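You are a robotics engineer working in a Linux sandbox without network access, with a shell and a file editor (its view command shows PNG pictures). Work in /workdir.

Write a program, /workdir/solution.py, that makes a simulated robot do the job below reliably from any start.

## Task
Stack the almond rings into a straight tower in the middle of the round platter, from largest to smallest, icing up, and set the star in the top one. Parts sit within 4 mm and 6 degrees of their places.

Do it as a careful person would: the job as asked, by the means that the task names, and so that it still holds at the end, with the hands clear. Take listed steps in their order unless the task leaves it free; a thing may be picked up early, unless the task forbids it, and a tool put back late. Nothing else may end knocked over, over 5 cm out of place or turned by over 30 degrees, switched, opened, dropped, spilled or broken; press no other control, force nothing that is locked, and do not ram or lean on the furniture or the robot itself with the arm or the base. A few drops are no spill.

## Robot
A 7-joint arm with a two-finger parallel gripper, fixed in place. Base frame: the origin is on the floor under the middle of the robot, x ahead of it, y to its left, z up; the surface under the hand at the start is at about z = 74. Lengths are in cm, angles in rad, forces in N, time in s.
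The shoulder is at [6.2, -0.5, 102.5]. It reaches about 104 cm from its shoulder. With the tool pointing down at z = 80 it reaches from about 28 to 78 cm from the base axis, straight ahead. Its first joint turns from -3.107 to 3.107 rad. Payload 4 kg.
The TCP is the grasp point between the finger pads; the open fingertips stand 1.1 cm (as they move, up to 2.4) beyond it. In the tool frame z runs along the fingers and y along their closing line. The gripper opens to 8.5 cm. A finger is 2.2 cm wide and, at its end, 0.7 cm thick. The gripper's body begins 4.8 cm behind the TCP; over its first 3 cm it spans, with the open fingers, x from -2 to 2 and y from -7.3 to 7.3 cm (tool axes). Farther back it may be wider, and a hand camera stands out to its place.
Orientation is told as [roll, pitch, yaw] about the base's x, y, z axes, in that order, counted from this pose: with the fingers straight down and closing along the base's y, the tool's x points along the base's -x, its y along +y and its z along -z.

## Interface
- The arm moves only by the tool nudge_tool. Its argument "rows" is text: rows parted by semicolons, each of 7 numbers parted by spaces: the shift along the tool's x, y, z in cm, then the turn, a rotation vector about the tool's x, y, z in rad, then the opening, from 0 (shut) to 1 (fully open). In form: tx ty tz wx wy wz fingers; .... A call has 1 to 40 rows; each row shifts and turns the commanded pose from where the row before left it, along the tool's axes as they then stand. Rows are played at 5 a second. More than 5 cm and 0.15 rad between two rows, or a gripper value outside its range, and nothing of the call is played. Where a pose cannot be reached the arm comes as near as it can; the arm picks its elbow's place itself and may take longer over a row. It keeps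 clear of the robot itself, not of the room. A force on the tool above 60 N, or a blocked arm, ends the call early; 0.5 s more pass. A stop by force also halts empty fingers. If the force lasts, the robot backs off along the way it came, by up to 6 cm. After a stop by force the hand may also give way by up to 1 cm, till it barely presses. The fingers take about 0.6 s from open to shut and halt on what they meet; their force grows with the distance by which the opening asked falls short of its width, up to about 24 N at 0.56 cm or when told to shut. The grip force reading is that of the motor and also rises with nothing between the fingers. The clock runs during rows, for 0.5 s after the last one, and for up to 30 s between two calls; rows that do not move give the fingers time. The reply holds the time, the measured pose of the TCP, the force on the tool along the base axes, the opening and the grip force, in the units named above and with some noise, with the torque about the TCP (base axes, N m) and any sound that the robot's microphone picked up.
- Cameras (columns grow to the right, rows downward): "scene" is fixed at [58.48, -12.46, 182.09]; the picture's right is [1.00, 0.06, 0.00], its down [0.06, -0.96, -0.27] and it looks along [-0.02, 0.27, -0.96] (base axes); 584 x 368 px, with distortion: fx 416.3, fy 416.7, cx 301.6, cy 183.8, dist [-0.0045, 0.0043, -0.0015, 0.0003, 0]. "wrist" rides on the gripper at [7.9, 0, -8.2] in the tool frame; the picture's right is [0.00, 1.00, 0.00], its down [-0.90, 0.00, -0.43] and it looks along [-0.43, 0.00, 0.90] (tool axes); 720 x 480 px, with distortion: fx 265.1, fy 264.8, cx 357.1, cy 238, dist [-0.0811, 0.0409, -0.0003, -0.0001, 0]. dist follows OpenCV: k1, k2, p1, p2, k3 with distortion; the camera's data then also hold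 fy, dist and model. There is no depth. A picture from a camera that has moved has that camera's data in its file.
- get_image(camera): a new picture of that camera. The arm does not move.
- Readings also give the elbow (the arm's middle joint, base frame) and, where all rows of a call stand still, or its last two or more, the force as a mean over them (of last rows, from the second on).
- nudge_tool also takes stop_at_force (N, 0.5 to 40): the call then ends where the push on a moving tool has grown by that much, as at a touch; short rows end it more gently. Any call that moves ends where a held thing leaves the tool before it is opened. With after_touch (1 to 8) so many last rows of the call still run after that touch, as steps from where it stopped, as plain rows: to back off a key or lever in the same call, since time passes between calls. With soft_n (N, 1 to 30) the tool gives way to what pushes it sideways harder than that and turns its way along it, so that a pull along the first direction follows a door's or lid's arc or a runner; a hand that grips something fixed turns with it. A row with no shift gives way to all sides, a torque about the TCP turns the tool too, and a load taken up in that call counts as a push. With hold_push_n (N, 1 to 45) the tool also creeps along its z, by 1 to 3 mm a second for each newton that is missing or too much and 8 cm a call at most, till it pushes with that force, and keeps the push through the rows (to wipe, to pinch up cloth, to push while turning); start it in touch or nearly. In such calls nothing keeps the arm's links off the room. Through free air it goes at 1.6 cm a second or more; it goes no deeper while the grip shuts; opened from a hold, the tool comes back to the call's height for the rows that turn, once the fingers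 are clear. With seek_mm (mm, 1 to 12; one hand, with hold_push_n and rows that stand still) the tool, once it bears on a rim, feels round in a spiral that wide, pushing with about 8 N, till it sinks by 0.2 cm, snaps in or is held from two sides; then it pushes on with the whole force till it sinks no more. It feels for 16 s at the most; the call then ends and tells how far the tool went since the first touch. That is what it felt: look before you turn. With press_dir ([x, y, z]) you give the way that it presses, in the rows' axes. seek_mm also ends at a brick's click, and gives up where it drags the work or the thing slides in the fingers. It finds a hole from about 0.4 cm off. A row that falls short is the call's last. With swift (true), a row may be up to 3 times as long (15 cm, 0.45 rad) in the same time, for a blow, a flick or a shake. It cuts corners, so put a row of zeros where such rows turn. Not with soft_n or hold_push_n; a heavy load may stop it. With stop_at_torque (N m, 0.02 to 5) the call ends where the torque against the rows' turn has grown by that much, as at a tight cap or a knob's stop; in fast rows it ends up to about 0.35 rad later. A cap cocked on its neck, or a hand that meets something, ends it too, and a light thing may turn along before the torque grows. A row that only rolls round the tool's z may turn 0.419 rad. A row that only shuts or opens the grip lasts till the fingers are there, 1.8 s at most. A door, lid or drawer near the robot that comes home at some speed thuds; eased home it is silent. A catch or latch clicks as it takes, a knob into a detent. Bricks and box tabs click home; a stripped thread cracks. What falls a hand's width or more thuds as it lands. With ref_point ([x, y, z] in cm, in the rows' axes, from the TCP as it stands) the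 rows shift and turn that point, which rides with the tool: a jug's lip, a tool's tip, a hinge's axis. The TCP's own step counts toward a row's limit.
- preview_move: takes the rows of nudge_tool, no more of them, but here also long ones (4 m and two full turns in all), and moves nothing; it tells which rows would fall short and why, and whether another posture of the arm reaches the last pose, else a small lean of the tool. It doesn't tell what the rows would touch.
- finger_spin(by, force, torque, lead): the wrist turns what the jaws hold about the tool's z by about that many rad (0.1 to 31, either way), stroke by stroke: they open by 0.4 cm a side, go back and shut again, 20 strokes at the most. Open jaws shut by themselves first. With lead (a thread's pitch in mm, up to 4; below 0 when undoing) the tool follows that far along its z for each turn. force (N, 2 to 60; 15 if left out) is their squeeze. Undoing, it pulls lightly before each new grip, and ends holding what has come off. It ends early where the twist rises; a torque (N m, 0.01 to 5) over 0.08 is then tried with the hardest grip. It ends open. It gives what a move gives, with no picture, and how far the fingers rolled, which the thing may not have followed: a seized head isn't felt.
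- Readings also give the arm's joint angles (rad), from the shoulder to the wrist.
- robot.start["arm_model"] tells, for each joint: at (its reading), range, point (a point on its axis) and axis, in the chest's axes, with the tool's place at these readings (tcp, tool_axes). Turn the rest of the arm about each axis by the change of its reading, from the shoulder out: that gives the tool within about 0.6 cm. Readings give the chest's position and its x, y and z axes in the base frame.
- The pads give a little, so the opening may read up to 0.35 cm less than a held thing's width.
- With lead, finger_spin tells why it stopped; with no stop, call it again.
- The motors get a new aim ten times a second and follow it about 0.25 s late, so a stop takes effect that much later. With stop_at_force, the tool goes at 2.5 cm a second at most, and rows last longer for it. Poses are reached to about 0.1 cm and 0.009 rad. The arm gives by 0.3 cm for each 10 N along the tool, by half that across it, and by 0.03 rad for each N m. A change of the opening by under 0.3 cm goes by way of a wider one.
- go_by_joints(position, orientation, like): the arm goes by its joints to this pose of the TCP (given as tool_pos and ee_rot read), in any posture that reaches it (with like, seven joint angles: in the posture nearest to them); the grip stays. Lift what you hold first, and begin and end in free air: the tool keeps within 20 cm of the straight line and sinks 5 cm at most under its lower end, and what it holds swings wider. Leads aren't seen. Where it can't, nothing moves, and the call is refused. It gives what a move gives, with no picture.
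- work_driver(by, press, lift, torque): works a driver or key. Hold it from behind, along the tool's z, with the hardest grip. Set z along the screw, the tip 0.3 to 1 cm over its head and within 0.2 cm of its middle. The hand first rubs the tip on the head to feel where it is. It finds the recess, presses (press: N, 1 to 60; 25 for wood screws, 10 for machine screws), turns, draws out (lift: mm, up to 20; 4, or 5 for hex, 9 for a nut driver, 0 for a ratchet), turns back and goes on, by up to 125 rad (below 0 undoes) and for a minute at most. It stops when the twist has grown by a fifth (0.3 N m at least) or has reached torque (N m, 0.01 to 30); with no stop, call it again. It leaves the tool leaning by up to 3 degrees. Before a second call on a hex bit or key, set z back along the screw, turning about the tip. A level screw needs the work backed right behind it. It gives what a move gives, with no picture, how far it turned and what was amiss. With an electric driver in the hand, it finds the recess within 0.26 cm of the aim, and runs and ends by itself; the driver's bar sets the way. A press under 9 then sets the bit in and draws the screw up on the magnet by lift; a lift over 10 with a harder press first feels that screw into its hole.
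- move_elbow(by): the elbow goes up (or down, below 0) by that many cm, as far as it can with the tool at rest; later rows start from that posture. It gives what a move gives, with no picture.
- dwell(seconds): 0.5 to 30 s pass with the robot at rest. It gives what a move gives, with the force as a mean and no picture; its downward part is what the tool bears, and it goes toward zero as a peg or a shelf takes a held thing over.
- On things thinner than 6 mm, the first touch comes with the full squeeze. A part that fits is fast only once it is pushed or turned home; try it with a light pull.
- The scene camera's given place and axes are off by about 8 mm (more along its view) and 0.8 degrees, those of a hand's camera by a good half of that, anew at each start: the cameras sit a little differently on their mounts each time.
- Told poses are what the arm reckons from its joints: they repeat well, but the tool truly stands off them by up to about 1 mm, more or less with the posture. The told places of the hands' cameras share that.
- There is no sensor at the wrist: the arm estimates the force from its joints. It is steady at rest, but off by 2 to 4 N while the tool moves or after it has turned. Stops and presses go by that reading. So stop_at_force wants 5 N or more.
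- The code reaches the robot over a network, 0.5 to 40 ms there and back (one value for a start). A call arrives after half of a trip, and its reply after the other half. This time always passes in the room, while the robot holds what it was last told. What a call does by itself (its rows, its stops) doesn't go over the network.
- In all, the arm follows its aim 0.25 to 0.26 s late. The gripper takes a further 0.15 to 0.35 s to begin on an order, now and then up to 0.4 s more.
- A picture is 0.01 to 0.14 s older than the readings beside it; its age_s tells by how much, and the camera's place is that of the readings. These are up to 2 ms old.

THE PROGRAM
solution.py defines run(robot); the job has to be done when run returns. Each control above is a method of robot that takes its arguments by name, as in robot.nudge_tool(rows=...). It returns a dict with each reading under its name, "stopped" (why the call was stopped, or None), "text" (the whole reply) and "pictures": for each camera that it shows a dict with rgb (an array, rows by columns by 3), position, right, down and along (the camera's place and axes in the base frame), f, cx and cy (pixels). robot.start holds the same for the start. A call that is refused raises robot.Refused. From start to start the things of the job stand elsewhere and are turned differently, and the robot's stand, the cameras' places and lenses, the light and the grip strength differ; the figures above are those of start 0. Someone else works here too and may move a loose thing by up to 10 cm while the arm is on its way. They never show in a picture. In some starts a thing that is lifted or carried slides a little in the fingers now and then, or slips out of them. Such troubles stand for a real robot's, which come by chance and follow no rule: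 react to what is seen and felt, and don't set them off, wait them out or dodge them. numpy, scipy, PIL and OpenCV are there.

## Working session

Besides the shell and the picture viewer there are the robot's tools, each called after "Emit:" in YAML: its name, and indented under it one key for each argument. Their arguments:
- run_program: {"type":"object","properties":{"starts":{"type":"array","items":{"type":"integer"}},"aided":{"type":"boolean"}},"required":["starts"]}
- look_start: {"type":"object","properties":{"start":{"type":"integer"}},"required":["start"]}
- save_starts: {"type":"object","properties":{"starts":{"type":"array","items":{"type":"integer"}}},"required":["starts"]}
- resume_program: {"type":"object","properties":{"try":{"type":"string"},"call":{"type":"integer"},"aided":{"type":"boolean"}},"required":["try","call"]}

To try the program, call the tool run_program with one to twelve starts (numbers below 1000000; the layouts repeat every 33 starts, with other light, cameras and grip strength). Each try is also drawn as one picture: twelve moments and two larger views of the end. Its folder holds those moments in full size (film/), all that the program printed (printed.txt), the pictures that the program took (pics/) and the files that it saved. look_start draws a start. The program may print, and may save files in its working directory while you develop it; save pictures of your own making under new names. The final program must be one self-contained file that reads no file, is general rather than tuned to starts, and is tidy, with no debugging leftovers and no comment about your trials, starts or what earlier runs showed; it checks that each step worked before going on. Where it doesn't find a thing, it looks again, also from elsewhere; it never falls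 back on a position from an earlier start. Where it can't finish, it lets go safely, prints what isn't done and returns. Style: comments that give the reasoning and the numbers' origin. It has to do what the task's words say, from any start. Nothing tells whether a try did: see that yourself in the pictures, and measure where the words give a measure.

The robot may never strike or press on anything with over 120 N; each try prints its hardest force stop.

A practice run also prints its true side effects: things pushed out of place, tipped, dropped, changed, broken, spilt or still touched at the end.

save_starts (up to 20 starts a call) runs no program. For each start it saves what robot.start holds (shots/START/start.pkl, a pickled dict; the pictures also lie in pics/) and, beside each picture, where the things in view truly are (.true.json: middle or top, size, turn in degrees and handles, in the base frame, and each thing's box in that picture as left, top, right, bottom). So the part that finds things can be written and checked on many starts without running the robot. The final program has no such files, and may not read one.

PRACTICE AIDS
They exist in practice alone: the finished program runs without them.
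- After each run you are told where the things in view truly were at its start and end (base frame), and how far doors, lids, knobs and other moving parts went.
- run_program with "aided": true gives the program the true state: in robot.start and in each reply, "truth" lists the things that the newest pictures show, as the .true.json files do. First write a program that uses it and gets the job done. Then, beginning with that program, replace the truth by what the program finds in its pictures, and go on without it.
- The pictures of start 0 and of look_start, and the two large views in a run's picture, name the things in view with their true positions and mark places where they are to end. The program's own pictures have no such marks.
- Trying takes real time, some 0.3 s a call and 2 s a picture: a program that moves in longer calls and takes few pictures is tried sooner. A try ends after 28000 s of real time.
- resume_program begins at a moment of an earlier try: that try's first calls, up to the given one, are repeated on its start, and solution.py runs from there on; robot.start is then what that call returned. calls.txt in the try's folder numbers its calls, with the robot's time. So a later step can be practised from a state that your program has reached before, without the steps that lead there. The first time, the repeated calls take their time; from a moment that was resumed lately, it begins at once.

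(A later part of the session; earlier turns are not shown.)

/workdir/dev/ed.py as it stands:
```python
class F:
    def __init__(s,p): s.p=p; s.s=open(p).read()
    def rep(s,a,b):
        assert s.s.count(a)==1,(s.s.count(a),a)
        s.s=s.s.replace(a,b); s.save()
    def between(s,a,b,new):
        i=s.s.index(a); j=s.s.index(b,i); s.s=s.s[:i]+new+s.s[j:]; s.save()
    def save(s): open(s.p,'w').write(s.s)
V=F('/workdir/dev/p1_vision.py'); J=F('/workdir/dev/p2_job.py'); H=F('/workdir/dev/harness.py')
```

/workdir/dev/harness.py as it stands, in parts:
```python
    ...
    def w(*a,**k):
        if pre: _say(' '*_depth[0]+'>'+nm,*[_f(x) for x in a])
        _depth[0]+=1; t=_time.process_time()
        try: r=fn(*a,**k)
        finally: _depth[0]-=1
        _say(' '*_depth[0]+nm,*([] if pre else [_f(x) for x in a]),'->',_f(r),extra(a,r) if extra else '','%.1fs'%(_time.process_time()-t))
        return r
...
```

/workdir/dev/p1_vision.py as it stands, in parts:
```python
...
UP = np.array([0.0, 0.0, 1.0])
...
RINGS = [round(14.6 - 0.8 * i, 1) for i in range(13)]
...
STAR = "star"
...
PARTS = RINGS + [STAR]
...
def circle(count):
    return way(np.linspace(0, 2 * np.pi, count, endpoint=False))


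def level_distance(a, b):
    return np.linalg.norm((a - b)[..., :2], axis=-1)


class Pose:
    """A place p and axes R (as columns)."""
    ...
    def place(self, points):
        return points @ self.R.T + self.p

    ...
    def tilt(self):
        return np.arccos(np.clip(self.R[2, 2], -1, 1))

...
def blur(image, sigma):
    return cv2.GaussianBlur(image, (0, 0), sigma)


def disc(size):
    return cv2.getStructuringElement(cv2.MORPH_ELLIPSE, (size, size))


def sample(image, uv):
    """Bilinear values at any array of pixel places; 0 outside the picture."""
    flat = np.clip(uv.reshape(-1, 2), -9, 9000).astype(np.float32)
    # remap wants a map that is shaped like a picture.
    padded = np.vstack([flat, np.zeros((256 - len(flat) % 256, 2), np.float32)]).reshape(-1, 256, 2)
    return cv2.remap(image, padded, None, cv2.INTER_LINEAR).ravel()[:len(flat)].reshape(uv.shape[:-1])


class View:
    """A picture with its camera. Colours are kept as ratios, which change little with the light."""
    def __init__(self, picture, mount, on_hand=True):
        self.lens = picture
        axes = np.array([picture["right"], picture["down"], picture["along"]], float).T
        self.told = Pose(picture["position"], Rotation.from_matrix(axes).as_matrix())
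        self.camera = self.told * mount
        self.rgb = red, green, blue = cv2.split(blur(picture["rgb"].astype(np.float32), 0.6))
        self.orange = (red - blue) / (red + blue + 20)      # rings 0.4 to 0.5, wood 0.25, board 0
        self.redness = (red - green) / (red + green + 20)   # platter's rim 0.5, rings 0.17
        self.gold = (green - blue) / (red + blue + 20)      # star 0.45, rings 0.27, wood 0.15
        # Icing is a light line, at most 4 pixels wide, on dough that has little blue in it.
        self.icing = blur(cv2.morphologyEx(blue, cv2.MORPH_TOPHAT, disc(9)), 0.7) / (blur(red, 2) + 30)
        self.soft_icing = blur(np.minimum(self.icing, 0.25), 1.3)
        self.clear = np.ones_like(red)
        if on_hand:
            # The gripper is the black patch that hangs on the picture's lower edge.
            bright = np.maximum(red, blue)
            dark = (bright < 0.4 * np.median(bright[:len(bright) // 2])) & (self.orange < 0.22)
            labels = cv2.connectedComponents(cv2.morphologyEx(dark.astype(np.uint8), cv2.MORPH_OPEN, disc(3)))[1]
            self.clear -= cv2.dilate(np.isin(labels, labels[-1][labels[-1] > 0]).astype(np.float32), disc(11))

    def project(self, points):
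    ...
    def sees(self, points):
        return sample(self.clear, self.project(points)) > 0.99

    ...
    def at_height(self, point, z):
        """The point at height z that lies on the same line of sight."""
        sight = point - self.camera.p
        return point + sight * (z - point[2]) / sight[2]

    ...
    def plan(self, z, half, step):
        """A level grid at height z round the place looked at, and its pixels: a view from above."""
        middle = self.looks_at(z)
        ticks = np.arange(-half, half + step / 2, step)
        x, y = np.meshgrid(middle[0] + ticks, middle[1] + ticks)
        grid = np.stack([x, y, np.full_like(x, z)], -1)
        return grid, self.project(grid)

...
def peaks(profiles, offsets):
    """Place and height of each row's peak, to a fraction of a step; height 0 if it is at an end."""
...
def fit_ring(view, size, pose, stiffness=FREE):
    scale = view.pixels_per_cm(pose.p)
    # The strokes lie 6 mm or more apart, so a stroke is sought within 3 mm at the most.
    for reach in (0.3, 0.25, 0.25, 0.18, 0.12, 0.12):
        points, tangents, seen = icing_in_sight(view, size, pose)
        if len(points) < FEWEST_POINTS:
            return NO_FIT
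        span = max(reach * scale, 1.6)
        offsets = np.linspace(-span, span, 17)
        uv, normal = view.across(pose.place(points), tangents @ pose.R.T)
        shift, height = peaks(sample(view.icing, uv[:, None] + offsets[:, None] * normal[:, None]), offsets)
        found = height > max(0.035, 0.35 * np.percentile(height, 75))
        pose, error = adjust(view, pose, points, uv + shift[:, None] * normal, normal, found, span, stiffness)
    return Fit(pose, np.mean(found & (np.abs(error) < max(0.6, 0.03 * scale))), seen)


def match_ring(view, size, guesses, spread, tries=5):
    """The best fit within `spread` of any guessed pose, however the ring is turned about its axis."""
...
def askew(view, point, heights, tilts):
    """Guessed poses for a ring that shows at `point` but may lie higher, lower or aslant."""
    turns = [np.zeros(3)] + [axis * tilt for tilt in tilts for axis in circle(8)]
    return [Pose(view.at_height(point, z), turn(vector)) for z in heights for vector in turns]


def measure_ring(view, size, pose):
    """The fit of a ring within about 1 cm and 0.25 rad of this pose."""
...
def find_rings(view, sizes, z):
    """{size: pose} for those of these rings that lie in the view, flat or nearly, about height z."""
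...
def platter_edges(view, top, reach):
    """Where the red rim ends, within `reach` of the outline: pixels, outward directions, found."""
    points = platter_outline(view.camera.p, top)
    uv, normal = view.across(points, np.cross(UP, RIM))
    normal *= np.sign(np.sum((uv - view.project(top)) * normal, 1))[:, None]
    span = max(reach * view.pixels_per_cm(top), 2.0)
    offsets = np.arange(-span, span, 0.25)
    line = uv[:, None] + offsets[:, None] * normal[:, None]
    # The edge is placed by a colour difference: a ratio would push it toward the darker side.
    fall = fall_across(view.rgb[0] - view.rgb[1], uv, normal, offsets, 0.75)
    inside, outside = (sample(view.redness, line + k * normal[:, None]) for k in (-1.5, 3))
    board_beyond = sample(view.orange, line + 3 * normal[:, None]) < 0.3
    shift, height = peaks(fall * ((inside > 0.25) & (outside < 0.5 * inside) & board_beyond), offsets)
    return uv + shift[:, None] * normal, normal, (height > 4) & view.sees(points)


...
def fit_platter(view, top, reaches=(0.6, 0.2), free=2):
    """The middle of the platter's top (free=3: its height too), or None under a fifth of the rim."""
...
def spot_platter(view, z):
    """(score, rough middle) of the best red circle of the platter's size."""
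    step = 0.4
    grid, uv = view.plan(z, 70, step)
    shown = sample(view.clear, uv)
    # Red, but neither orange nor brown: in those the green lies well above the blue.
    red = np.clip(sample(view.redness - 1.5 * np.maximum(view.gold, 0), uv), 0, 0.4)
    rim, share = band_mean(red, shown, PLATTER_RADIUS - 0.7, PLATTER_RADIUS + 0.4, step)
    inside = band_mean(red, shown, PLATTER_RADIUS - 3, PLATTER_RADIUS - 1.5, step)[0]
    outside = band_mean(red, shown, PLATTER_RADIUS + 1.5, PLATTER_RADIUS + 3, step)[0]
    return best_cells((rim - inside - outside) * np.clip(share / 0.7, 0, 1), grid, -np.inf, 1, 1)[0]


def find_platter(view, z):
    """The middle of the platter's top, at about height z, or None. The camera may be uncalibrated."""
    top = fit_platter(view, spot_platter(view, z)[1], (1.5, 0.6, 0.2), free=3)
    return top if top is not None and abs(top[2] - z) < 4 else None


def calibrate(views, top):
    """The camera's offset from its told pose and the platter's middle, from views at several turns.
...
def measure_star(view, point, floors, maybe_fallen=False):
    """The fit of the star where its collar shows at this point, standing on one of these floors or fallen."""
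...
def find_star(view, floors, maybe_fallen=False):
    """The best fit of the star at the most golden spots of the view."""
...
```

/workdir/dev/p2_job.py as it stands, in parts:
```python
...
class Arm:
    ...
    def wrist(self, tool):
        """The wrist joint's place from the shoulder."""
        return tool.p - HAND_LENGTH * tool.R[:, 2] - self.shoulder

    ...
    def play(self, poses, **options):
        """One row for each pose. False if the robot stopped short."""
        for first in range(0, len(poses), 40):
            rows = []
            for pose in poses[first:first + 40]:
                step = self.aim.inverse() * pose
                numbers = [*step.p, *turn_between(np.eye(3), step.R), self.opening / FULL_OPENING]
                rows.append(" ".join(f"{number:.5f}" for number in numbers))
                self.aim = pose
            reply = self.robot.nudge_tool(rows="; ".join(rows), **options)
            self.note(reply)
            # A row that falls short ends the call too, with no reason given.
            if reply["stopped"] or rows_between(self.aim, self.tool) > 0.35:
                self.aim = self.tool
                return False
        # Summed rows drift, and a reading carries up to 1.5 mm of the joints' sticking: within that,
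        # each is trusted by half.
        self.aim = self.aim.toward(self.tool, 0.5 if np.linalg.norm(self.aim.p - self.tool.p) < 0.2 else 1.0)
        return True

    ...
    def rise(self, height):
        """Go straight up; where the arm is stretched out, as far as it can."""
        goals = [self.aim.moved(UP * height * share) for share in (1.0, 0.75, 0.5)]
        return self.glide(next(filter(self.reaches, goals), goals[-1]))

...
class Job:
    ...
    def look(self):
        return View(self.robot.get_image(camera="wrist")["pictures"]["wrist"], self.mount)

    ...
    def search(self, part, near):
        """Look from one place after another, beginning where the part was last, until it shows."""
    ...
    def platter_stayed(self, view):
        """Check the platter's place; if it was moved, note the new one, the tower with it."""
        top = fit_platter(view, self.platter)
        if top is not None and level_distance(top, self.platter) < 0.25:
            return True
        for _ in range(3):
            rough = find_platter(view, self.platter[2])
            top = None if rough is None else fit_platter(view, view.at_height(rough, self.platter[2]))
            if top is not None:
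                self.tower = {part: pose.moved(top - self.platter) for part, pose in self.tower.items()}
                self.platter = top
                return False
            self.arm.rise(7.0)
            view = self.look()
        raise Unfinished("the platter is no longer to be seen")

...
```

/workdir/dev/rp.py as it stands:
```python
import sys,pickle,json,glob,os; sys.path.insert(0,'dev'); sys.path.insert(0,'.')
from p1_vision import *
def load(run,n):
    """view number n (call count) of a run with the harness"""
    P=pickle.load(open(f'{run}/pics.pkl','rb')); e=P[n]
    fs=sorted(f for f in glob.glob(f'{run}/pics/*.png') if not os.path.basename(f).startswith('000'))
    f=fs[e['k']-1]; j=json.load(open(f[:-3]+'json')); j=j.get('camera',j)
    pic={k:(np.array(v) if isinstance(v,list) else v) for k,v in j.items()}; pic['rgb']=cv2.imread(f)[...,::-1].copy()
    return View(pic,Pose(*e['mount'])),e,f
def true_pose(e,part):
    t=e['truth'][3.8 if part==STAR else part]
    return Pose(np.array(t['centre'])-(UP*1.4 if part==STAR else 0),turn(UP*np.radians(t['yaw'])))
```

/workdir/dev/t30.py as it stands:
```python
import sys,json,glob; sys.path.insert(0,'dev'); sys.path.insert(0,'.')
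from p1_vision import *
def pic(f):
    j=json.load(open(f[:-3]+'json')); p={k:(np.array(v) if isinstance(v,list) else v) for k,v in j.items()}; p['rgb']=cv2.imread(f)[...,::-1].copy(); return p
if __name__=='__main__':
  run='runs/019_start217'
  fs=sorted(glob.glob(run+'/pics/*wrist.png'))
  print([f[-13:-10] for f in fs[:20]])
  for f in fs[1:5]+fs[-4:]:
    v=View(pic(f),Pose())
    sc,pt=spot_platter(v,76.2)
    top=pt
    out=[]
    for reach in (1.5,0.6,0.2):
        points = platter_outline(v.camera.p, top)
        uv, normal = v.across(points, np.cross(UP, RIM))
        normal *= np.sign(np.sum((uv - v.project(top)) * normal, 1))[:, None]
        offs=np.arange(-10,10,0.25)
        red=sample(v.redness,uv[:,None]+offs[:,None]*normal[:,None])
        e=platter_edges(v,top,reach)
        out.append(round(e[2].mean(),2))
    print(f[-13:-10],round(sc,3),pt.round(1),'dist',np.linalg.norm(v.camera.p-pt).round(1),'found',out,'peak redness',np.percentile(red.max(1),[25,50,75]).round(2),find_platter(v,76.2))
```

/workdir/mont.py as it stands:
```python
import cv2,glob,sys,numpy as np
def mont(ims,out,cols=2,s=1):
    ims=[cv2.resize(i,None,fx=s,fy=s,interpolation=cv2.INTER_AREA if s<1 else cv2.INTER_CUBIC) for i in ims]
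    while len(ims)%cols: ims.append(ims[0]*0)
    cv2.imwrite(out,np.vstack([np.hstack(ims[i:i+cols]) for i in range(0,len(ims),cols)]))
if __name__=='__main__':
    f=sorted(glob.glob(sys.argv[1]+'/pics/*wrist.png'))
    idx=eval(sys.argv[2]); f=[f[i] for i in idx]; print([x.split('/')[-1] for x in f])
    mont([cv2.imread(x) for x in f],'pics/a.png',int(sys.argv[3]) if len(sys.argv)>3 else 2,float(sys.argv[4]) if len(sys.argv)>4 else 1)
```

```bash
cd /workdir && python3 -c "
import json;j=json.load(open('shots/300/pics/000_wrist.true.json'));print(str(j)[:700])"
```

```text
{'time_s': 0.0, 'things': [{'name': 'cake platter', 'centre': [57.6, 33.3, 75.6], 'size': [18.0, 18.0, 1.2], 'yaw': -44.0, 'tilt': 0, 'foot_top_z': [75.0, 76.2], 'box': [361, 223, 458, 308]}, {'name': 'almond ring', 'centre': [23.7, 49.2, 75.6], 'size': [14.6, 14.6, 1.2], 'yaw': -44.0, 'tilt': 0, 'foot_top_z': [75.0, 76.2], 'box': [490, -14, 614, 117]}, {'name': 'almond ring', 'centre': [63.4, 10.4, 75.6], 'size': [13.8, 13.8, 1.2], 'yaw': -7.0, 'tilt': 0, 'foot_top_z': [75.0, 76.2], 'box': [255, 261, 326, 321]}, {'name': 'almond ring', 'centre': [86.5, 11.1, 75.6], 'size': [13.0, 13.0, 1.2], 'yaw': 30.0, 'tilt': 0, 'foot_top_z': [75.0, 76.2], 'box': [277, 350, 332, 390]}, {'name': 'almond r
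```

```bash
cd /workdir && cat > dev/t31.py <<'E'
import sys,json,glob,os; sys.path.insert(0,'dev')
from t30 import *
def stats(f,board=None):
    p=pic(f); v=View(p,Pose()); rgb=p['rgb'].astype(np.float32); g=rgb.mean(2)
    # blur: width of the gripper's silhouette edge
    gm=np.hypot(cv2.Sobel(g,-1,1,0,ksize=1),cv2.Sobel(g,-1,0,1,ksize=1))/2
    step=cv2.dilate(g,disc(9))-cv2.erode(g,disc(9))
    edge=(v.clear<0.5)&(cv2.dilate(v.clear,disc(15))>0.5)&(step>60)&(gm>=cv2.dilate(gm,disc(3))*0.95)&(gm>0.12*step)
    sig=np.median(step[edge]/gm[edge])/2.507
    # board: grey pixels near platter
    sc,pt=spot_platter(v,76.2)
    if board is not None: pt=board
    pts=np.vstack([pt-UP*1.2+circle(90)*r for r in (10.5,11,11.5)]); pts=pts[v.sees(pts)]
    if len(pts)<30: return None
    uv=v.project(pts); col=np.array([np.median(sample(c,uv)) for c in v.rgb])
    noise=np.median(np.abs(sample(g-cv2.medianBlur(g,5),np.round(uv))))*1.48
    return dict(sig=sig,bright=col.mean(),warm=(col[0]-col[2])/(col[0]+col[2]),tint=(col[0]+col[2]-2*col[1])/(2*col[1]),noise=noise)
R={}
for d in glob.glob('shots/*'):
    t=json.load(open(d+'/pics/000_wrist.true.json'))['things']; pl=[x for x in t if x['name']=='cake platter']
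    s=stats(d+'/pics/000_wrist.png',np.array(pl[0]['centre'])+UP*.6 if pl else None)
    if s and pl: R[int(d.split('/')[1])]=s
for d in glob.glob('runs/01[89]_*'):
    s=stats(sorted(glob.glob(d+'/pics/*wrist.png'))[2])
    if s: R[int(d.split('start')[1])]=s
print(len(R),'217:',{k:round(float(x),3) for k,x in R[217].items()})
for k in ('sig','bright','warm','tint','noise'):
    o=sorted(R,key=lambda s:R[s][k]); f=lambda s:f'{s}:{R[s][k]:.2f}'
    print(k,'median %.2f'%R[o[len(o)//2]][k],'low',*map(f,o[:6]),'| high',*map(f,o[-12:]))
json.dump({s:{k:float(x) for k,x in r.items()} for s,r in R.items()},open('dev/cams.json','w'))
E
python3 dev/t31.py
```

```text
136 217: {'sig': 1.279, 'bright': 132.08, 'warm': -0.014, 'tint': -0.003, 'noise': 1.973}
sig median 0.94 low 357:0.76 336:0.78 320:0.78 352:0.79 360:0.79 343:0.79 | high 307:1.22 365:1.23 30:1.23 345:1.24 28:1.24 356:1.25 217:1.28 359:1.28 339:1.30 309:1.33 18:1.35 13:1.35
bright median 118.71 low 304:59.60 335:91.73 28:93.35 360:95.27 9:95.44 302:96.66 | high 372:147.15 357:148.21 333:149.59 329:151.48 204:152.34 332:152.40 377:153.73 334:155.25 326:156.29 300:174.31 1:175.12 308:186.28
warm median 0.02 low 327:-0.07 358:-0.07 8:-0.06 329:-0.06 10:-0.05 200:-0.05 | high 21:0.06 3:0.06 352:0.07 347:0.07 338:0.07 26:0.07 339:0.07 360:0.08 365:0.08 343:0.09 374:0.09 310:0.10
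tint median 0.00 low 329:-0.03 370:-0.03 376:-0.03 209:-0.03 348:-0.02 318:-0.02 | high 205:0.02 349:0.02 15:0.02 337:0.02 364:0.02 316:0.02 308:0.02 323:0.03 200:0.03 216:0.03 16:0.03 361:0.04
noise median 1.48 low 348:0.49 321:0.49 373:0.49 335:0.49 4:0.49 309:0.49 | high 201:1.97 25:2.22 307:2.47 377:2.47 336:2.47 23:2.47 313:2.47 29:2.47 355:2.47 28:2.47 26:2.47 345:2.71
```

```bash
cd /workdir && cp dev/p1_vision.py dev/p1_old.py && cat > /tmp/e.py <<'E'
import sys; sys.path.insert(0,'dev')
from ed import *
V.rep('''        self.redness = (red - green) / (red + green + 20)   # platter's rim 0.5, rings 0.17
        self.gold = (green - blue) / (red + blue + 20)      # star 0.45, rings 0.27, wood 0.15
''','''        self.gold = (green - blue) / (red + blue + 20)      # star 0.45, rings 0.27, wood 0.15
        # Red, but neither orange nor brown, in which the green lies well above the blue: up to 0.5 on
        # the platter's rim, 0 on the board, and under 0 on rings and wood.
        self.redness = (red - green) / (red + green + 20) - np.maximum(self.gold, 0)
''')
V.rep('''    inside, outside = (sample(view.redness, line + k * normal[:, None]) for k in (-1.5, 3))
    board_beyond = sample(view.orange, line + 3 * normal[:, None]) < 0.3
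    shift, height = peaks(fall * ((inside > 0.25) & (outside < 0.5 * inside) & board_beyond), offsets)
''','''    inside, outside = (sample(view.redness, line + k * normal[:, None]) for k in (-1.5, 3))
    board_beyond = sample(view.orange, line + 3 * normal[:, None]) < 0.3
    # From afar a soft lens pales the thin rim to 0.1, so it is told by its hue and not by its strength.
    shift, height = peaks(fall * ((inside > 0.04) & (inside > outside + 0.05) & board_beyond), offsets)
''')
V.rep('''    # Red, but neither orange nor brown: in those the green lies well above the blue.
    red = np.clip(sample(view.redness - 1.5 * np.maximum(view.gold, 0), uv), 0, 0.4)
''','''    red = np.clip(sample(view.redness, uv), 0, 0.4)
''')
E
python3 /tmp/e.py; grep -n redness dev/p1_vision.py dev/p2_job.py | cut -c1-140
cat > dev/t32.py <<'E'
import sys,json,glob,importlib,numpy as np,cv2; sys.path.insert(0,'dev')
M=importlib.import_module(sys.argv[1]); globals().update({k:v for k,v in vars(M).items() if not k.startswith('__')})
extra=float(sys.argv[2]); gain=np.array(eval(sys.argv[3]))
TRUE={200:(40.4,35.6),201:(57.6,33.3),202:(49.7,-22),203:(46.7,30.8),204:(52.4,38.2),205:(45.9,38.9),206:(54.9,-7.2),207:(58.1,25.6),208:(50,-15),209:(55,36.5),210:(53,37.8),211:(55.4,34.5),212:(41.6,34.3),213:(56.6,35.4),214:(46.1,36.3),215:(42.4,42.4),216:(46.8,38.5),217:(45.5,-5.8),218:(50.4,40.7),219:(49.3,40.4),220:(40.2,36.6),221:(41.5,33.8),222:(49.2,-16.1)}
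def pic(f):
    j=json.load(open(f[:-3]+'json')); p={k:(np.array(v) if isinstance(v,list) else v) for k,v in j.items()}
    im=cv2.imread(f)[...,::-1].astype(np.float32)
    if extra: im=cv2.GaussianBlur(im,(0,0),extra)+np.random.default_rng(0).normal(0,2,im.shape)
    p['rgb']=np.clip(im*gain,0,255).astype(np.uint8); return p
def parse(run):
    p=''.join({'nudge_tool':'n','get_image':'I','go_by_joints':'G','move_elbow':'E'}.get(l.split()[3],'?') for l in open(run+'/calls.txt') if len(l.split())>3)
    fs=sorted(f for f in glob.glob(run+'/pics/*.png') if '/000_' not in f)
    at=dict(zip([i for i,c in enumerate(p) if c=='I'],fs))
    k=p.rfind('InnnnnnInInInI',0,60)
    return p,at,k
if __name__=='__main__':
  rows=[]
  for s in eval(sys.argv[4]) if len(sys.argv)>4 else TRUE:
    run=glob.glob(f'runs/01[89]_start{s}')[0]; p,at,k=parse(run); true=np.r_[TRUE[s],76.2]
    v=View(pic(at[k]),Pose()); top=find_platter(v,76.2)
    if top is None: print(s,'NOT SIGHTED'); top=true
    sighted=platter_edges(v,top,0.2)[2].mean()
    mount,top,mis=calibrate([View(pic(at[k+d]),Pose()) for d in (7,9,11,13)],v.at_height(top,76.2))
    fr,er,none=[],[],0
    for i in [i for i in at if i>k+14 and p[i-6:i+1]=='InnnnnI']+([sorted(at)[-j] for j in (1,2,3)] if s==217 else []):
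        v=View(pic(at[i]),mount); t=fit_platter(v,top)
        fr.append(platter_edges(v,top,0.2)[2].mean())
        if t is None: none+=1
        else: er.append(level_distance(t,top))
    rows.append([sighted,level_distance(top,true),mis,min(fr),max(er),none])
    if len(sys.argv)>5: print(s,np.round(rows[-1],2),mount.p.round(2))
  r=np.array(rows); print(sys.argv[1:4],'sighted min %.2f | centre err mean %.3f max %.3f | misfit max %.2f | found min %.2f | drift max %.2f | none %d'%(r[:,0].min(),r[:,1].mean(),r[:,1].max(),r[:,2].max(),r[:,3].min(),r[:,4].max(),r[:,5].sum()))
E
(python3 dev/t32.py p1_old 0 1 & python3 dev/t32.py p1_vision 0 1; wait)
```

```text
dev/p1_vision.py:163:        self.redness = (red - green) / (red + green + 20) - np.maximum(self.gold, 0)
dev/p1_vision.py:568:    inside, outside = (sample(view.redness, line + k * normal[:, None]) for k in (-1.5, 3))
dev/p1_vision.py:597:    red = np.clip(sample(view.redness, uv), 0, 0.4)
['p1_vision', '0', '1'] sighted min 0.53 | centre err mean 0.162 max 0.266 | misfit max 0.32 | found min 0.44 | drift max 0.31 | none 0
['p1_old', '0', '1'] sighted min 0.25 | centre err mean 0.162 max 0.268 | misfit max 0.37 | found min 0.00 | drift max 0.12 | none 4
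```

```bash
cd /workdir && sed -i 's/er.append(level_distance(t,top))/er.append(level_distance(t,top)*(np.linalg.norm(v.camera.p-top)<36))/' dev/t32.py && (python3 dev/t32.py p1_vision 0 1 & python3 dev/t32.py p1_vision 0.9 1.2; wait; python3 dev/t32.py p1_vision 0.9 "[1.25,1.35,1.2]" &  python3 dev/t32.py p1_vision 0.9 "[.7,.62,.7]"; wait;  python3 dev/t32.py p1_vision 0.9 "[1.1,1,.9]" &  python3 dev/t32.py p1_vision 0.9 "[.9,1,1.1]"; wait)
```

```text
['p1_vision', '0', '1'] sighted min 0.53 | centre err mean 0.162 max 0.266 | misfit max 0.32 | found min 0.44 | drift max 0.14 | none 0
['p1_vision', '0.9', '1.2'] sighted min 0.53 | centre err mean 0.163 max 0.264 | misfit max 0.33 | found min 0.45 | drift max 0.17 | none 0
220 NOT SIGHTED
['p1_vision', '0.9', '[.7,.62,.7]'] sighted min 0.37 | centre err mean 0.163 max 0.265 | misfit max 0.32 | found min 0.46 | drift max 0.14 | none 0
['p1_vision', '0.9', '[1.25,1.35,1.2]'] sighted min 0.45 | centre err mean 0.163 max 0.265 | misfit max 0.34 | found min 0.02 | drift max 0.15 | none 1
['p1_vision', '0.9', '[.9,1,1.1]'] sighted min 0.51 | centre err mean 0.163 max 0.264 | misfit max 0.39 | found min 0.41 | drift max 0.18 | none 0
['p1_vision', '0.9', '[1.1,1,.9]'] sighted min 0.59 | centre err mean 0.163 max 0.265 | misfit max 0.33 | found min 0.45 | drift max 0.15 | none 0
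```

```bash
cd /workdir && cat > dev/t33.py <<'E'
import sys,re,collections
total,gainarg,starts=float(sys.argv[1]),sys.argv[2],eval(sys.argv[3])
sys.argv=['x','p1_vision','0',gainarg]
sys.path.insert(0,'dev')
import t32; from t32 import *
cams=json.load(open('dev/cams.json'))
res=collections.defaultdict(list)
for s in starts:
    t32.extra=float(np.sqrt(max(total**2-cams[str(s)]['sig']**2,0)))
    run=glob.glob(f'runs/01[89]_start{s}')[0]; p,at,k=parse(run)
    mount,top,mis=calibrate([View(pic(at[k+d]),Pose()) for d in (7,9,11,13)],np.r_[TRUE[s],76.2])
    cyc=[m for m in re.finditer('(?=(Innnnnn?InI(nI)?nnnnI))',p) if m.start()>k+13]
    for n,m in enumerate(cyc):
        if len(cyc)!=14 and not(s==217 and len(cyc)==13): print(s,'cycles',len(cyc)); break
        idx=[m.start()+i for i,c in enumerate(m.group(1)) if c=='I']; part=PARTS[n]
        a,b,c,d=(View(pic(at[i]),mount) for i in (idx[0],idx[1],idx[-2],idx[-1]))
        if part!=STAR:
            seat=top+UP*1.2*(n+.5)
            f=find_rings(a,RINGS[n:],75.6)
            res['survey'].append((float(part in f),s,part))
            if part in f: res['pick'].append((measure_ring(a,part,f[part]).match,s,part))
            res['hover'].append((measure_ring(b,part,Pose(seat+UP*3)).match,s,part))
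            res['low'].append((measure_ring(c,part,Pose(seat+UP*.7)).match,s,part))
            fit=measure_ring(d,part,Pose(seat)); res['placed'].append((fit.match,s,part)); res['-off'].append((-level_distance(fit.pose.p,seat),s,part)); res['-tilt'].append((-fit.pose.tilt(),s,part))
        else:
            fit=find_star(a,[75.,74.]); res['star find'].append((fit.match,s,part))
            seat=top+UP*15.6; fit=measure_star(d,seat,[seat[2]-1.2],True); res['star placed'].append((fit.match,s,part)); res['-star off'].append((-level_distance(fit.pose.p,seat),s,part)); res['-star tilt'].append((-fit.pose.tilt(),s,part))
print('blur',total,'gain',gainarg)
for key,v in res.items():
    v.sort(); print(f' {key:11s} n={len(v)} median {v[len(v)//2][0]:.2f} worst',*[f'{a:.2f}({s},{q})' for a,s,q in v[:5]])
E
(python3 dev/t33.py 0 1 "range(200,223)" > /tmp/a.txt & python3 dev/t33.py 1.5 1.12 "range(200,223)" > /tmp/b.txt; wait; cat /tmp/a.txt /tmp/b.txt)
```

```text
Still running in the background as job /tmp/bash_jobs.1000/3657fa410198 (pid 7767).
```

```bash
cd /workdir; cat /tmp/bash_jobs.1000/3657fa410198/stdout /tmp/bash_jobs.1000/3657fa410198/stderr | cut -c1-220
```

```text
blur 0.0 gain 1
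 survey      n=299 median 1.00 worst 1.00(200,5.0) 1.00(200,5.8) 1.00(200,6.6) 1.00(200,7.4) 1.00(200,8.2)
 pick        n=299 median 0.98 worst 0.88(210,5.0) 0.90(204,5.0) 0.91(208,11.4) 0.91(217,8.2) 0.91(209,11.4)
 hover       n=299 median 0.95 worst 0.82(217,5.0) 0.83(221,14.6) 0.86(222,5.0) 0.86(204,5.0) 0.87(205,14.6)
 low         n=299 median 0.96 worst 0.81(205,14.6) 0.82(205,13.0) 0.83(205,13.8) 0.83(205,12.2) 0.84(216,13.8)
 placed      n=299 median 0.97 worst 0.87(210,5.8) 0.89(204,5.8) 0.90(217,5.0) 0.90(210,12.2) 0.91(217,14.6)
 -off        n=299 median -0.05 worst -0.15(222,10.6) -0.13(221,8.2) -0.13(201,10.6) -0.13(201,13.8) -0.12(204,11.4)
 -tilt       n=299 median -0.00 worst -0.03(201,5.8) -0.02(210,5.0) -0.02(213,5.8) -0.02(219,5.8) -0.02(203,5.0)
 star find   n=23 median 0.88 worst 0.77(217,star) 0.80(210,star) 0.80(213,star) 0.80(220,star) 0.84(216,star)
 star placed n=23 median 0.75 worst 0.64(210,star) 0.64(220,star) 0.67(214,star) 0.69(204,star) 0.70(205,star)
 -star off   n=23 median -0.09 worst -0.31(217,star) -0.24(221,star) -0.15(204,star) -0.14(205,star) -0.13(222,star)
 -star tilt  n=23 median -0.00 worst -0.00(201,star) -0.00(216,star) -0.00(215,star) -0.00(204,star) -0.00(200,star)
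blur 1.5 gain 1.12
 survey      n=299 median 1.00 worst 0.00(203,5.0) 0.00(204,5.0) 0.00(205,5.0) 0.00(210,5.0) 0.00(211,5.0)
 pick        n=287 median 0.90 worst 0.77(208,5.0) 0.78(214,5.8) 0.78(222,9.8) 0.78(206,5.0) 0.79(218,5.0)
 hover       n=299 median 0.92 worst 0.78(222,5.0) 0.78(217,5.0) 0.80(204,5.0) 0.81(221,14.6) 0.83(201,5.0)
 low         n=299 median 0.93 worst 0.81(205,13.0) 0.81(222,5.0) 0.81(221,13.8) 0.83(205,13.8) 0.84(221,14.6)
 placed      n=299 median 0.88 worst 0.71(219,5.0) 0.72(204,5.0) 0.73(214,5.0) 0.73(203,5.0) 0.74(200,5.0)
 -off        n=299 median -0.06 worst -0.15(222,10.6) -0.14(221,8.2) -0.14(209,10.6) -0.14(207,6.6) -0.13(205,13.8)
 -tilt       n=299 median -0.00 worst -0.13(213,5.8) -0.07(201,5.8) -0.04(201,5.0) -0.04(203,5.0) -0.03(209,5.8)
 star find   n=23 median 0.85 worst 0.72(217,star) 0.75(210,star) 0.76(207,star) 0.76(216,star) 0.79(213,star)
 star placed n=23 median 0.61 worst 0.51(220,star) 0.53(211,star) 0.54(216,star) 0.56(203,star) 0.56(210,star)
 -star off   n=23 median -0.09 worst -0.30(217,star) -0.25(221,star) -0.15(204,star) -0.14(205,star) -0.14(219,star)
 -star tilt  n=23 median -0.00 worst -0.00(221,star) -0.00(204,star) -0.00(207,star) -0.00(206,star) -0.00(205,star)
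```

```bash
cd /workdir && cat > dev/t34.py <<'E'
import sys,re
sys.argv=['x','p1_vision','0','1']
sys.path.insert(0,'dev')
import t32; from t32 import *
from mont import mont
s=217
run=glob.glob(f'runs/01[89]_start{s}')[0]; p,at,k=parse(run)
mount,top,mis=calibrate([View(pic(at[k+d]),Pose()) for d in (7,9,11,13)],np.r_[TRUE[s],76.2])
cyc=[m for m in re.finditer('(?=(Innnnnn?InI(nI)?nnnnI))',p) if m.start()>k+13]
ims=[]
for n,m in enumerate(cyc):
    idx=[m.start()+i for i,c in enumerate(m.group(1)) if c=='I']
    a,d=View(pic(at[idx[0]]),mount),View(pic(at[idx[-1]]),mount)
    print(n,'pick cam',a.camera.p.round(1),'placed cam',d.camera.p.round(1))
    if n>=12:
        fit=measure_ring(d,5.0,Pose(top+UP*15)); print('  ring',fit.match,fit.pose.p-top,fit.pose.tilt())
        fit=measure_star(d,top+UP*15.6,[76.2+14.4],True); print('  star',fit.match,fit.seen,fit.pose.p-top)
        ims+=[cv2.imread(at[i])[100:380,200:520] for i in idx]
mont(ims,'pics/a.png',4,1)
E
PYTHONPATH=. python3 dev/t34.py
```

```text
Traceback (most recent call last):
  File "/workdir/dev/t34.py", line 4, in <module>
    import t32; from t32 import *
    ^^^^^^^^^^
  File "/workdir/dev/t32.py", line 1, in <module>
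    import sys,json,glob,importlib,numpy as np,cv2; sys.path.insert(0,'dev')
    ^^^^^^^^^^^^^^^^^^^^^^^^^^^^^^^^^^^^^^^^^^^^^^
ModuleNotFoundError: No module named 'cv2'
```

View /workdir/pics/a.png

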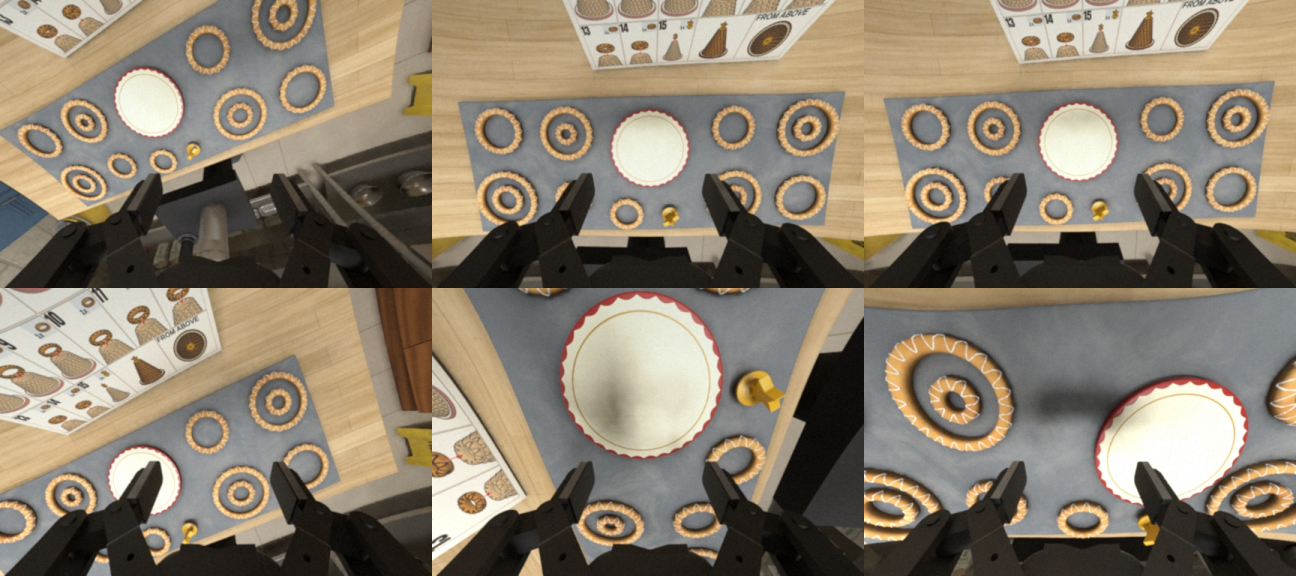

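```bash
cd /workdir && sed -i "s#^sys.path.insert(0,'dev')#sys.path[:0]=['dev','.']#" dev/t34.py && python3 dev/t34.py
```

```text
0 pick cam [46.4 33.9 92.4] placed cam [ 50.8 -14.1  93.5]
1 pick cam [ 46.5 -18.3  92.2] placed cam [53.4  0.6 95. ]
2 pick cam [ 63.5 -34.9  92.3] placed cam [52.5  0.7 96. ]
3 pick cam [61.  14.7 92.1] placed cam [ 51.6 -13.1  97. ]
4 pick cam [ 46.  -38.6  92.2] placed cam [53.8 -1.7 98.3]
5 pick cam [62.  35.4 92. ] placed cam [ 52.2 -11.8  99.3]
6 pick cam [ 62.7 -18.6  92.3] placed cam [ 53.8  -2.1 100.7]
7 pick cam [45.2 18.4 92.3] placed cam [ 52.7 -10.4 101.9]
8 pick cam [40.8  9.8 91.6] placed cam [ 54.8  -3.8 102.3]
9 pick cam [41.1 40.4 91.5] placed cam [ 53.4  -6.5 103.4]
10 pick cam [ 43.5 -25.3  91.7] placed cam [ 53.2  -6.6 104.7]
11 pick cam [ 60.3 -41.7  91.7] placed cam [ 53.4  -6.1 106.1]
12 pick cam [59.6 21.4 92. ] placed cam [ 53.3  -6.4 107.6]
  ring 0.9021739130434783 [-1.40519246e-02 -5.21797924e-03  1.49970921e+01] 0.006540741530714932
  star 0.19696969696969696 1.0 [ 0.11028717  0.26277711 15.60018291]
13 pick cam [ 37.9 -12.5  94.2] placed cam [ 45.8 -14.3 110.3]
  ring 0.2967032967032967 [ 0.94016391 -1.84252187 16.46368823] 0.18963262057904406
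  star 0.7368421052631579 1.0 [ 0.10169542 -0.29497089 15.60265547]
```

```bash
cd /workdir && cat > dev/t35.py <<'E'
import sys,re,pickle,os
sys.argv=['x','p1_vision','0','1']
sys.path[:0]=['dev','.']
import t32; from t32 import *
C=[]
for s in TRUE:
    run=glob.glob(f'runs/01[89]_start{s}')[0]; p,at,k=parse(run)
    mount,top,mis=calibrate([View(pic(at[k+d]),Pose()) for d in (7,9,11,13)],np.r_[TRUE[s],76.2])
    cyc=[m for m in re.finditer('(?=(Innnnnn?InI(nI)?nnnnI))',p) if m.start()>k+13]
    for n in (0,11,12):
        m=cyc[n]; idx=[m.start()+i for i,c in enumerate(m.group(1)) if c=='I']; part=PARTS[n]; seat=top+UP*1.2*(n+.5)
        a=View(pic(at[idx[0]]),mount); f=find_rings(a,[part],75.6)
        for kind,i,pose in (('pick',idx[0],f[part]),('hover',idx[1],Pose(seat+UP*3)),('placed',idx[-1],Pose(seat))):
            fit=measure_ring(View(pic(at[i]),mount),part,pose)
            C.append((s,kind,part,at[i],(mount.p,mount.R),(fit.pose.p,fit.pose.R)))
pickle.dump(C,open('dev/cases.pkl','wb'))
E
cat > dev/t36.py <<'E'
import sys,pickle,json,collections,numpy as np,cv2
sys.path[:0]=['dev','.']
import p1_vision as M; from p1_vision import *
C=pickle.load(open('dev/cases.pkl','rb')); cams=json.load(open('dev/cams.json'))
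def load(f,s,total,gain,noise):
    j=json.load(open(f[:-3]+'json')); p={k:(np.array(v) if isinstance(v,list) else v) for k,v in j.items()}
    im=cv2.imread(f)[...,::-1].astype(np.float32); e=np.sqrt(max(total**2-cams[str(s)]['sig']**2,0))
    if e>0.1: im=cv2.GaussianBlur(im,(0,0),e)
    im=im*gain+np.random.default_rng(0).normal(0,noise,im.shape)
    p['rgb']=np.clip(im,0,255); return p
def test(total,gain,noise,make=View,wrong=False):
    res=collections.defaultdict(list); off=[]; bad=[]
    for s,kind,part,f,mount,pose in C:
        v=make(load(f,s,total,gain,noise),Pose(*mount)); pose=Pose(*pose)
        fit=fit_ring(v,part,pose); res[kind+str(part)].append(fit.match); off.append(np.linalg.norm(fit.pose.p-pose.p))
        if wrong and kind=='pick':
            o={14.6:13.8,5.8:5.0,5.0:5.8}[part]; bad.append(match_ring(v,o,[pose],0.4,3).match)
    print(total,gain,noise,' '.join(f'{k}:{min(v):.2f}/{np.median(v):.2f}' for k,v in res.items() if k[-3:]!='5.8' or k[0]=='p'),'off %.2f'%max(off),'wrong %.2f'%max(bad) if wrong else '',flush=True)
if __name__=='__main__':
    for a in eval(sys.argv[1]): test(*a,wrong=True)
E
python3 dev/t35.py; (python3 dev/t36.py "[(0,1,0),(1.35,1,0),(1.35,1,2.5),(1.35,1.15,2.5)]" >/tmp/a.txt & python3 dev/t36.py "[(1.5,1,0),(1.5,1,2.5),(0,1.15,0),(0,.6,2.5)]" > /tmp/b.txt; wait; cat /tmp/a.txt /tmp/b.txt)
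```

```text
0 1 0 pick14.6:0.95/0.99 hover14.6:0.83/0.91 placed14.6:0.91/0.96 pick5.8:0.94/0.99 placed5.8:0.85/0.97 pick5.0:0.87/0.96 hover5.0:0.82/0.94 placed5.0:0.90/0.96 off 0.01 wrong 0.44
1.35 1 0 pick14.6:0.90/0.94 hover14.6:0.86/0.89 placed14.6:0.83/0.89 pick5.8:0.85/0.90 placed5.8:0.78/0.87 pick5.0:0.75/0.82 hover5.0:0.81/0.90 placed5.0:0.78/0.83 off 0.13 wrong 0.42
1.35 1 2.5 pick14.6:0.90/0.94 hover14.6:0.81/0.89 placed14.6:0.83/0.90 pick5.8:0.86/0.90 placed5.8:0.81/0.87 pick5.0:0.76/0.83 hover5.0:0.79/0.90 placed5.0:0.79/0.83 off 0.12 wrong 0.42
1.35 1.15 2.5 pick14.6:0.90/0.94 hover14.6:0.81/0.89 placed14.6:0.83/0.90 pick5.8:0.86/0.90 placed5.8:0.81/0.86 pick5.0:0.77/0.83 hover5.0:0.79/0.90 placed5.0:0.76/0.83 off 0.11 wrong 0.42
1.5 1 0 pick14.6:0.87/0.91 hover14.6:0.84/0.88 placed14.6:0.82/0.86 pick5.8:0.78/0.84 placed5.8:0.74/0.81 pick5.0:0.69/0.76 hover5.0:0.76/0.86 placed5.0:0.70/0.76 off 0.15 wrong 0.43
1.5 1 2.5 pick14.6:0.87/0.91 hover14.6:0.80/0.88 placed14.6:0.80/0.86 pick5.8:0.78/0.84 placed5.8:0.72/0.81 pick5.0:0.66/0.76 hover5.0:0.72/0.86 placed5.0:0.71/0.77 off 0.16 wrong 0.42
0 1.15 0 pick14.6:0.94/0.99 hover14.6:0.82/0.91 placed14.6:0.91/0.96 pick5.8:0.95/0.99 placed5.8:0.85/0.96 pick5.0:0.87/0.95 hover5.0:0.82/0.94 placed5.0:0.88/0.97 off 0.01 wrong 0.43
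0 0.6 2.5 pick14.6:0.94/0.99 hover14.6:0.82/0.91 placed14.6:0.89/0.96 pick5.8:0.92/0.99 placed5.8:0.86/0.96 pick5.0:0.89/0.95 hover5.0:0.82/0.94 placed5.0:0.87/0.96 off 0.05 wrong 0.43
```

```bash
cd /workdir && cat > dev/t37.py <<'E'
import sys; sys.path[:0]=['dev','.']
from t36 import *
def mk(pre,post,k,wide):
    def make(p,m):
        v=View(p,m); blue=p['rgb'][...,2].astype(np.float32)
        if pre: blue=blur(blue,pre)
        t=cv2.morphologyEx(blue,cv2.MORPH_TOPHAT,disc(9))
        t=blur(t,post)
        if k: t=t+k*(t-blur(t,wide))
        v.icing=t/(blur(v.rgb[0],2)+30)
        return v
    return make
for a in eval(sys.argv[1]):
    print(a)
    for c in ((0,1,0),(1.45,1,2.5)): test(*c,make=mk(*a),wrong=c[0]>0)
E
(python3 dev/t37.py "[(0,.7,0,0),(.6,.7,1,1.5),(.6,.7,2,1.5)]" >/tmp/a.txt & python3 dev/t37.py "[(.6,.5,1,2),(.6,.7,3,1.0),(.6,.7,4,1.5)]" > /tmp/b.txt; wait; cat /tmp/a.txt /tmp/b.txt)
```

```text
(0, 0.7, 0, 0)
0 1 0 pick14.6:0.96/0.99 hover14.6:0.83/0.90 placed14.6:0.92/0.97 pick5.8:0.96/0.99 placed5.8:0.88/0.97 pick5.0:0.92/0.98 hover5.0:0.84/0.94 placed5.0:0.92/0.98 off 0.06 
1.45 1 2.5 pick14.6:0.90/0.95 hover14.6:0.81/0.89 placed14.6:0.84/0.90 pick5.8:0.87/0.91 placed5.8:0.81/0.88 pick5.0:0.79/0.84 hover5.0:0.80/0.90 placed5.0:0.79/0.83 off 0.10 wrong 0.42
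(0.6, 0.7, 1, 1.5)
0 1 0 pick14.6:0.96/0.99 hover14.6:0.82/0.90 placed14.6:0.90/0.96 pick5.8:0.95/1.00 placed5.8:0.88/0.97 pick5.0:0.91/0.97 hover5.0:0.80/0.93 placed5.0:0.92/0.98 off 0.07 
1.45 1 2.5 pick14.6:0.90/0.95 hover14.6:0.81/0.89 placed14.6:0.84/0.89 pick5.8:0.87/0.92 placed5.8:0.81/0.88 pick5.0:0.77/0.84 hover5.0:0.77/0.91 placed5.0:0.79/0.85 off 0.10 wrong 0.46
(0.6, 0.7, 2, 1.5)
0 1 0 pick14.6:0.96/0.99 hover14.6:0.83/0.89 placed14.6:0.90/0.96 pick5.8:0.96/0.99 placed5.8:0.90/0.97 pick5.0:0.92/0.97 hover5.0:0.83/0.93 placed5.0:0.93/0.98 off 0.10 
1.45 1 2.5 pick14.6:0.92/0.96 hover14.6:0.81/0.89 placed14.6:0.85/0.90 pick5.8:0.89/0.92 placed5.8:0.82/0.89 pick5.0:0.79/0.88 hover5.0:0.78/0.91 placed5.0:0.80/0.88 off 0.08 wrong 0.44
(0.6, 0.5, 1, 2)
0 1 0 pick14.6:0.96/0.98 hover14.6:0.83/0.89 placed14.6:0.90/0.96 pick5.8:0.96/0.99 placed5.8:0.89/0.97 pick5.0:0.92/0.98 hover5.0:0.82/0.92 placed5.0:0.93/0.98 off 0.08 
1.45 1 2.5 pick14.6:0.92/0.96 hover14.6:0.81/0.89 placed14.6:0.85/0.90 pick5.8:0.87/0.92 placed5.8:0.81/0.89 pick5.0:0.78/0.87 hover5.0:0.79/0.90 placed5.0:0.81/0.89 off 0.08 wrong 0.42
(0.6, 0.7, 3, 1.0)
0 1 0 pick14.6:0.96/0.98 hover14.6:0.82/0.89 placed14.6:0.91/0.96 pick5.8:0.97/0.99 placed5.8:0.91/0.97 pick5.0:0.94/0.98 hover5.0:0.84/0.92 placed5.0:0.95/0.98 off 0.11 
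1.45 1 2.5 pick14.6:0.92/0.96 hover14.6:0.81/0.89 placed14.6:0.86/0.90 pick5.8:0.89/0.94 placed5.8:0.83/0.91 pick5.0:0.80/0.89 hover5.0:0.80/0.91 placed5.0:0.84/0.90 off 0.08 wrong 0.43
(0.6, 0.7, 4, 1.5)
0 1 0 pick14.6:0.96/0.99 hover14.6:0.82/0.88 placed14.6:0.90/0.95 pick5.8:0.96/0.99 placed5.8:0.90/0.97 pick5.0:0.92/0.97 hover5.0:0.84/0.92 placed5.0:0.94/0.98 off 0.14 
1.45 1 2.5 pick14.6:0.91/0.96 hover14.6:0.81/0.89 placed14.6:0.86/0.89 pick5.8:0.90/0.93 placed5.8:0.81/0.90 pick5.0:0.81/0.89 hover5.0:0.79/0.90 placed5.0:0.84/0.90 off 0.09 wrong 0.44
```

```bash
cd /workdir && cat > /tmp/e.py <<'E'
import sys; sys.path.insert(0,'dev')
from ed import *
V.rep('''        self.soft_icing = blur(np.minimum(self.icing, 0.25), 1.3)
''','''        # Soft for a rough search. Sharp for measuring, since blur draws two strokes together where they meet.
        self.soft_icing = blur(np.minimum(self.icing, 0.25), 1.3)
        self.sharp_icing = 4 * self.icing - 3 * blur(self.icing, 1.0)
''')
V.rep('''        shift, height = peaks(sample(view.icing, uv[:, None] + offsets[:, None] * normal[:, None]), offsets)
        found = height > max(0.035, 0.35 * np.percentile(height, 75))
''','''        shift, height = peaks(sample(view.sharp_icing, uv[:, None] + offsets[:, None] * normal[:, None]), offsets)
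        found = height > max(0.045, 0.35 * np.percentile(height, 75))
''')
J.rep('''        for _ in range(3):
            rough = find_platter(view, self.platter[2])
''','''        for rise in (0, 7, 7):
            if rise:
                self.arm.rise(rise)
                view = self.look()
            rough = find_platter(view, self.platter[2])
''')
J.rep('''                return False
            self.arm.rise(7.0)
            view = self.look()
        raise''','''                return False
        raise''')
E
python3 /tmp/e.py; cat > dev/t38.py <<'E'
import sys; sys.path[:0]=['dev','.']
from t36 import *
import t36
out=[]
for s,kind,part,f,mount,pose in C:
    if kind=='pick' and part==5.8:
        v=View(load(f,s,0,1,0),Pose(*mount)); pose=Pose(*pose)
        o=cv2.morphologyEx(v.orange,cv2.MORPH_CLOSE,disc(7))
        dough=np.median(sample(o,v.project(pose.place(circle(60)*(part-1.5)/2+UP*.5))))
        pts=pose.place(circle(60)*5.5-UP*.6); cast=np.median(sample(v.orange,v.project(pts[v.sees(pts)])))
        grid,uv=v.plan(74,30,.5); w=sample(o,uv)[sample(v.clear,uv)>.99]-cast; 
        wood=np.median(w[(w>.14)&(w<.33)])
        out.append((round(float(dough-cast),2),round(float(wood),2),round(float(cast),2),s))
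print(sorted(out))
E
python3 dev/t38.py; sed -n 1,40p dev/t22.py | cut -c1-170
```

```text
[(0.35, 0.22, -0.01, 217), (0.36, 0.2, 0.01, 204), (0.36, 0.22, -0.02, 210), (0.36, 0.22, 0.03, 220), (0.37, 0.21, 0.05, 222), (0.37, 0.22, -0.03, 206), (0.37, 0.22, 0.02, 214), (0.37, 0.22, 0.03, 205), (0.37, 0.22, 0.03, 208), (0.37, 0.22, 0.03, 212), (0.37, 0.22, 0.03, 213), (0.37, 0.22, 0.06, 209), (0.37, 0.23, -0.05, 200), (0.37, 0.23, -0.02, 221), (0.38, 0.21, 0.03, 202), (0.38, 0.22, -0.02, 218), (0.38, 0.22, -0.01, 216), (0.38, 0.22, 0.0, 211), (0.38, 0.23, 0.01, 215), (0.39, 0.22, -0.02, 219), (0.39, 0.22, 0.01, 207), (0.39, 0.22, 0.03, 201), (0.39, 0.23, -0.03, 203)]
import sys,re; sys.path.insert(0,'dev')
from rp import *
from collections import Counter
C=Counter()
for run in sorted(glob.glob('runs/016_*')+glob.glob('runs/015_start37')+glob.glob('runs/014_*')):
    P=pickle.load(open(run+'/pics.pkl','rb')); v,e,f=load(run,sorted(P)[3]); pc=np.array(e['truth'][18.0]['centre'])
    q=pc-UP*.6+circle(60)*10.5; cast=float(np.median(sample(v.orange,v.project(q[v.sees(q)]))))
    out=[]
    for m in list(re.finditer(r'settle_side \(([^)]*)\) (\S+) .*-> (\S+)',open(run+'/log.txt').read()))[:9]:
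        ns=[int(x[1:]) for x in m.group(1).split()]; size=float(m.group(2)); vs=[]
        for n in ns: v,e,f=load(run,n); vs.append(v)
        T=e['truth']; ob=[Pose(t['centre']).place_balls(body_balls(d)) for d,t in T.items() if d in RINGS and d!=size and t['tilt']<20]
        ob.append(Pose(np.array(T[3.8]['centre'])-UP*1.4).place_balls(body_balls(STAR))); pc=np.array(T[18.0]['centre']); ob.append(np.c_[pc+circle(48)*8.4,np.full(48,.6)
        vs=[v.without(np.vstack(ob)) for v in vs]; c=np.array(T[size]['centre']); near=level_distance(vs[1].looks_at(75.6),c)<8
        p=Bands(vs,size,75.6,cast).trace(); p=p and settle_side(vs,size,p); one=Bands(vs[1:2],size,75.6,cast).trace()
        out.append('%s%s/%d:%s,%s'%('' if near else 'far',size,T[size]['tilt'],'-' if p is None else '%.1f t%.0f'%(np.linalg.norm(p.p-c),np.degrees(p.tilt())),'-' if one 
    print(run[5:],'cast %.2f'%cast,' | '.join(out),flush=True)
```

```bash
cd /workdir && cat > dev/t39.py <<'E'
import sys,re
mod=sys.argv[1]; sys.argv=['x',mod,'0','1']
sys.path[:0]=['dev','.']
import t32; from t32 import *
absent=[];right=[]
for s in (200,203,208,217,210):
    run=glob.glob(f'runs/01[89]_start{s}')[0]; p,at,k=parse(run)
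    mount,top,mis=calibrate([View(pic(at[k+d]),Pose()) for d in (7,9,11,13)],np.r_[TRUE[s],76.2])
    cyc=[m for m in re.finditer('(?=(Innnnnn?InI(nI)?nnnnI))',p) if m.start()>k+13]
    for n in (0,3,6,9,11):
        m=cyc[n]; v=View(pic(at[m.start()+len(m.group(1))-1]),mount); nxt=RINGS[n+1]; seat=top+UP*1.2*(n+1.5)
        tipped = askew(v, seat, seat[2] + np.array([-0.4, 0.2, 0.8]), [0.12, 0.25, 0.4])
        absent.append([measure_ring(v,nxt,Pose(seat)).match,match_ring(v,nxt,tipped,2.4,12).match])
    far=View(pic(at[k]),mount); right.append(len(find_rings(far,RINGS,75.6)))
a=np.array(absent); print(mod,'chance max',a.max(0).round(2),'mean',a.mean(0).round(2),'rings found from 35 cm',right)
E
(python3 dev/t39.py p1_old >/tmp/a.txt 2>&1 & python3 dev/t39.py p1_vision > /tmp/b.txt 2>&1; wait; cat /tmp/a.txt /tmp/b.txt)
```

```text
p1_old chance max [0.44 0.41] mean [0.35 0.35] rings found from 35 cm [6, 7, 5, 2, 5]
p1_vision chance max [0.43 0.43] mean [0.35 0.35] rings found from 35 cm [7, 8, 6, 6, 9]
```

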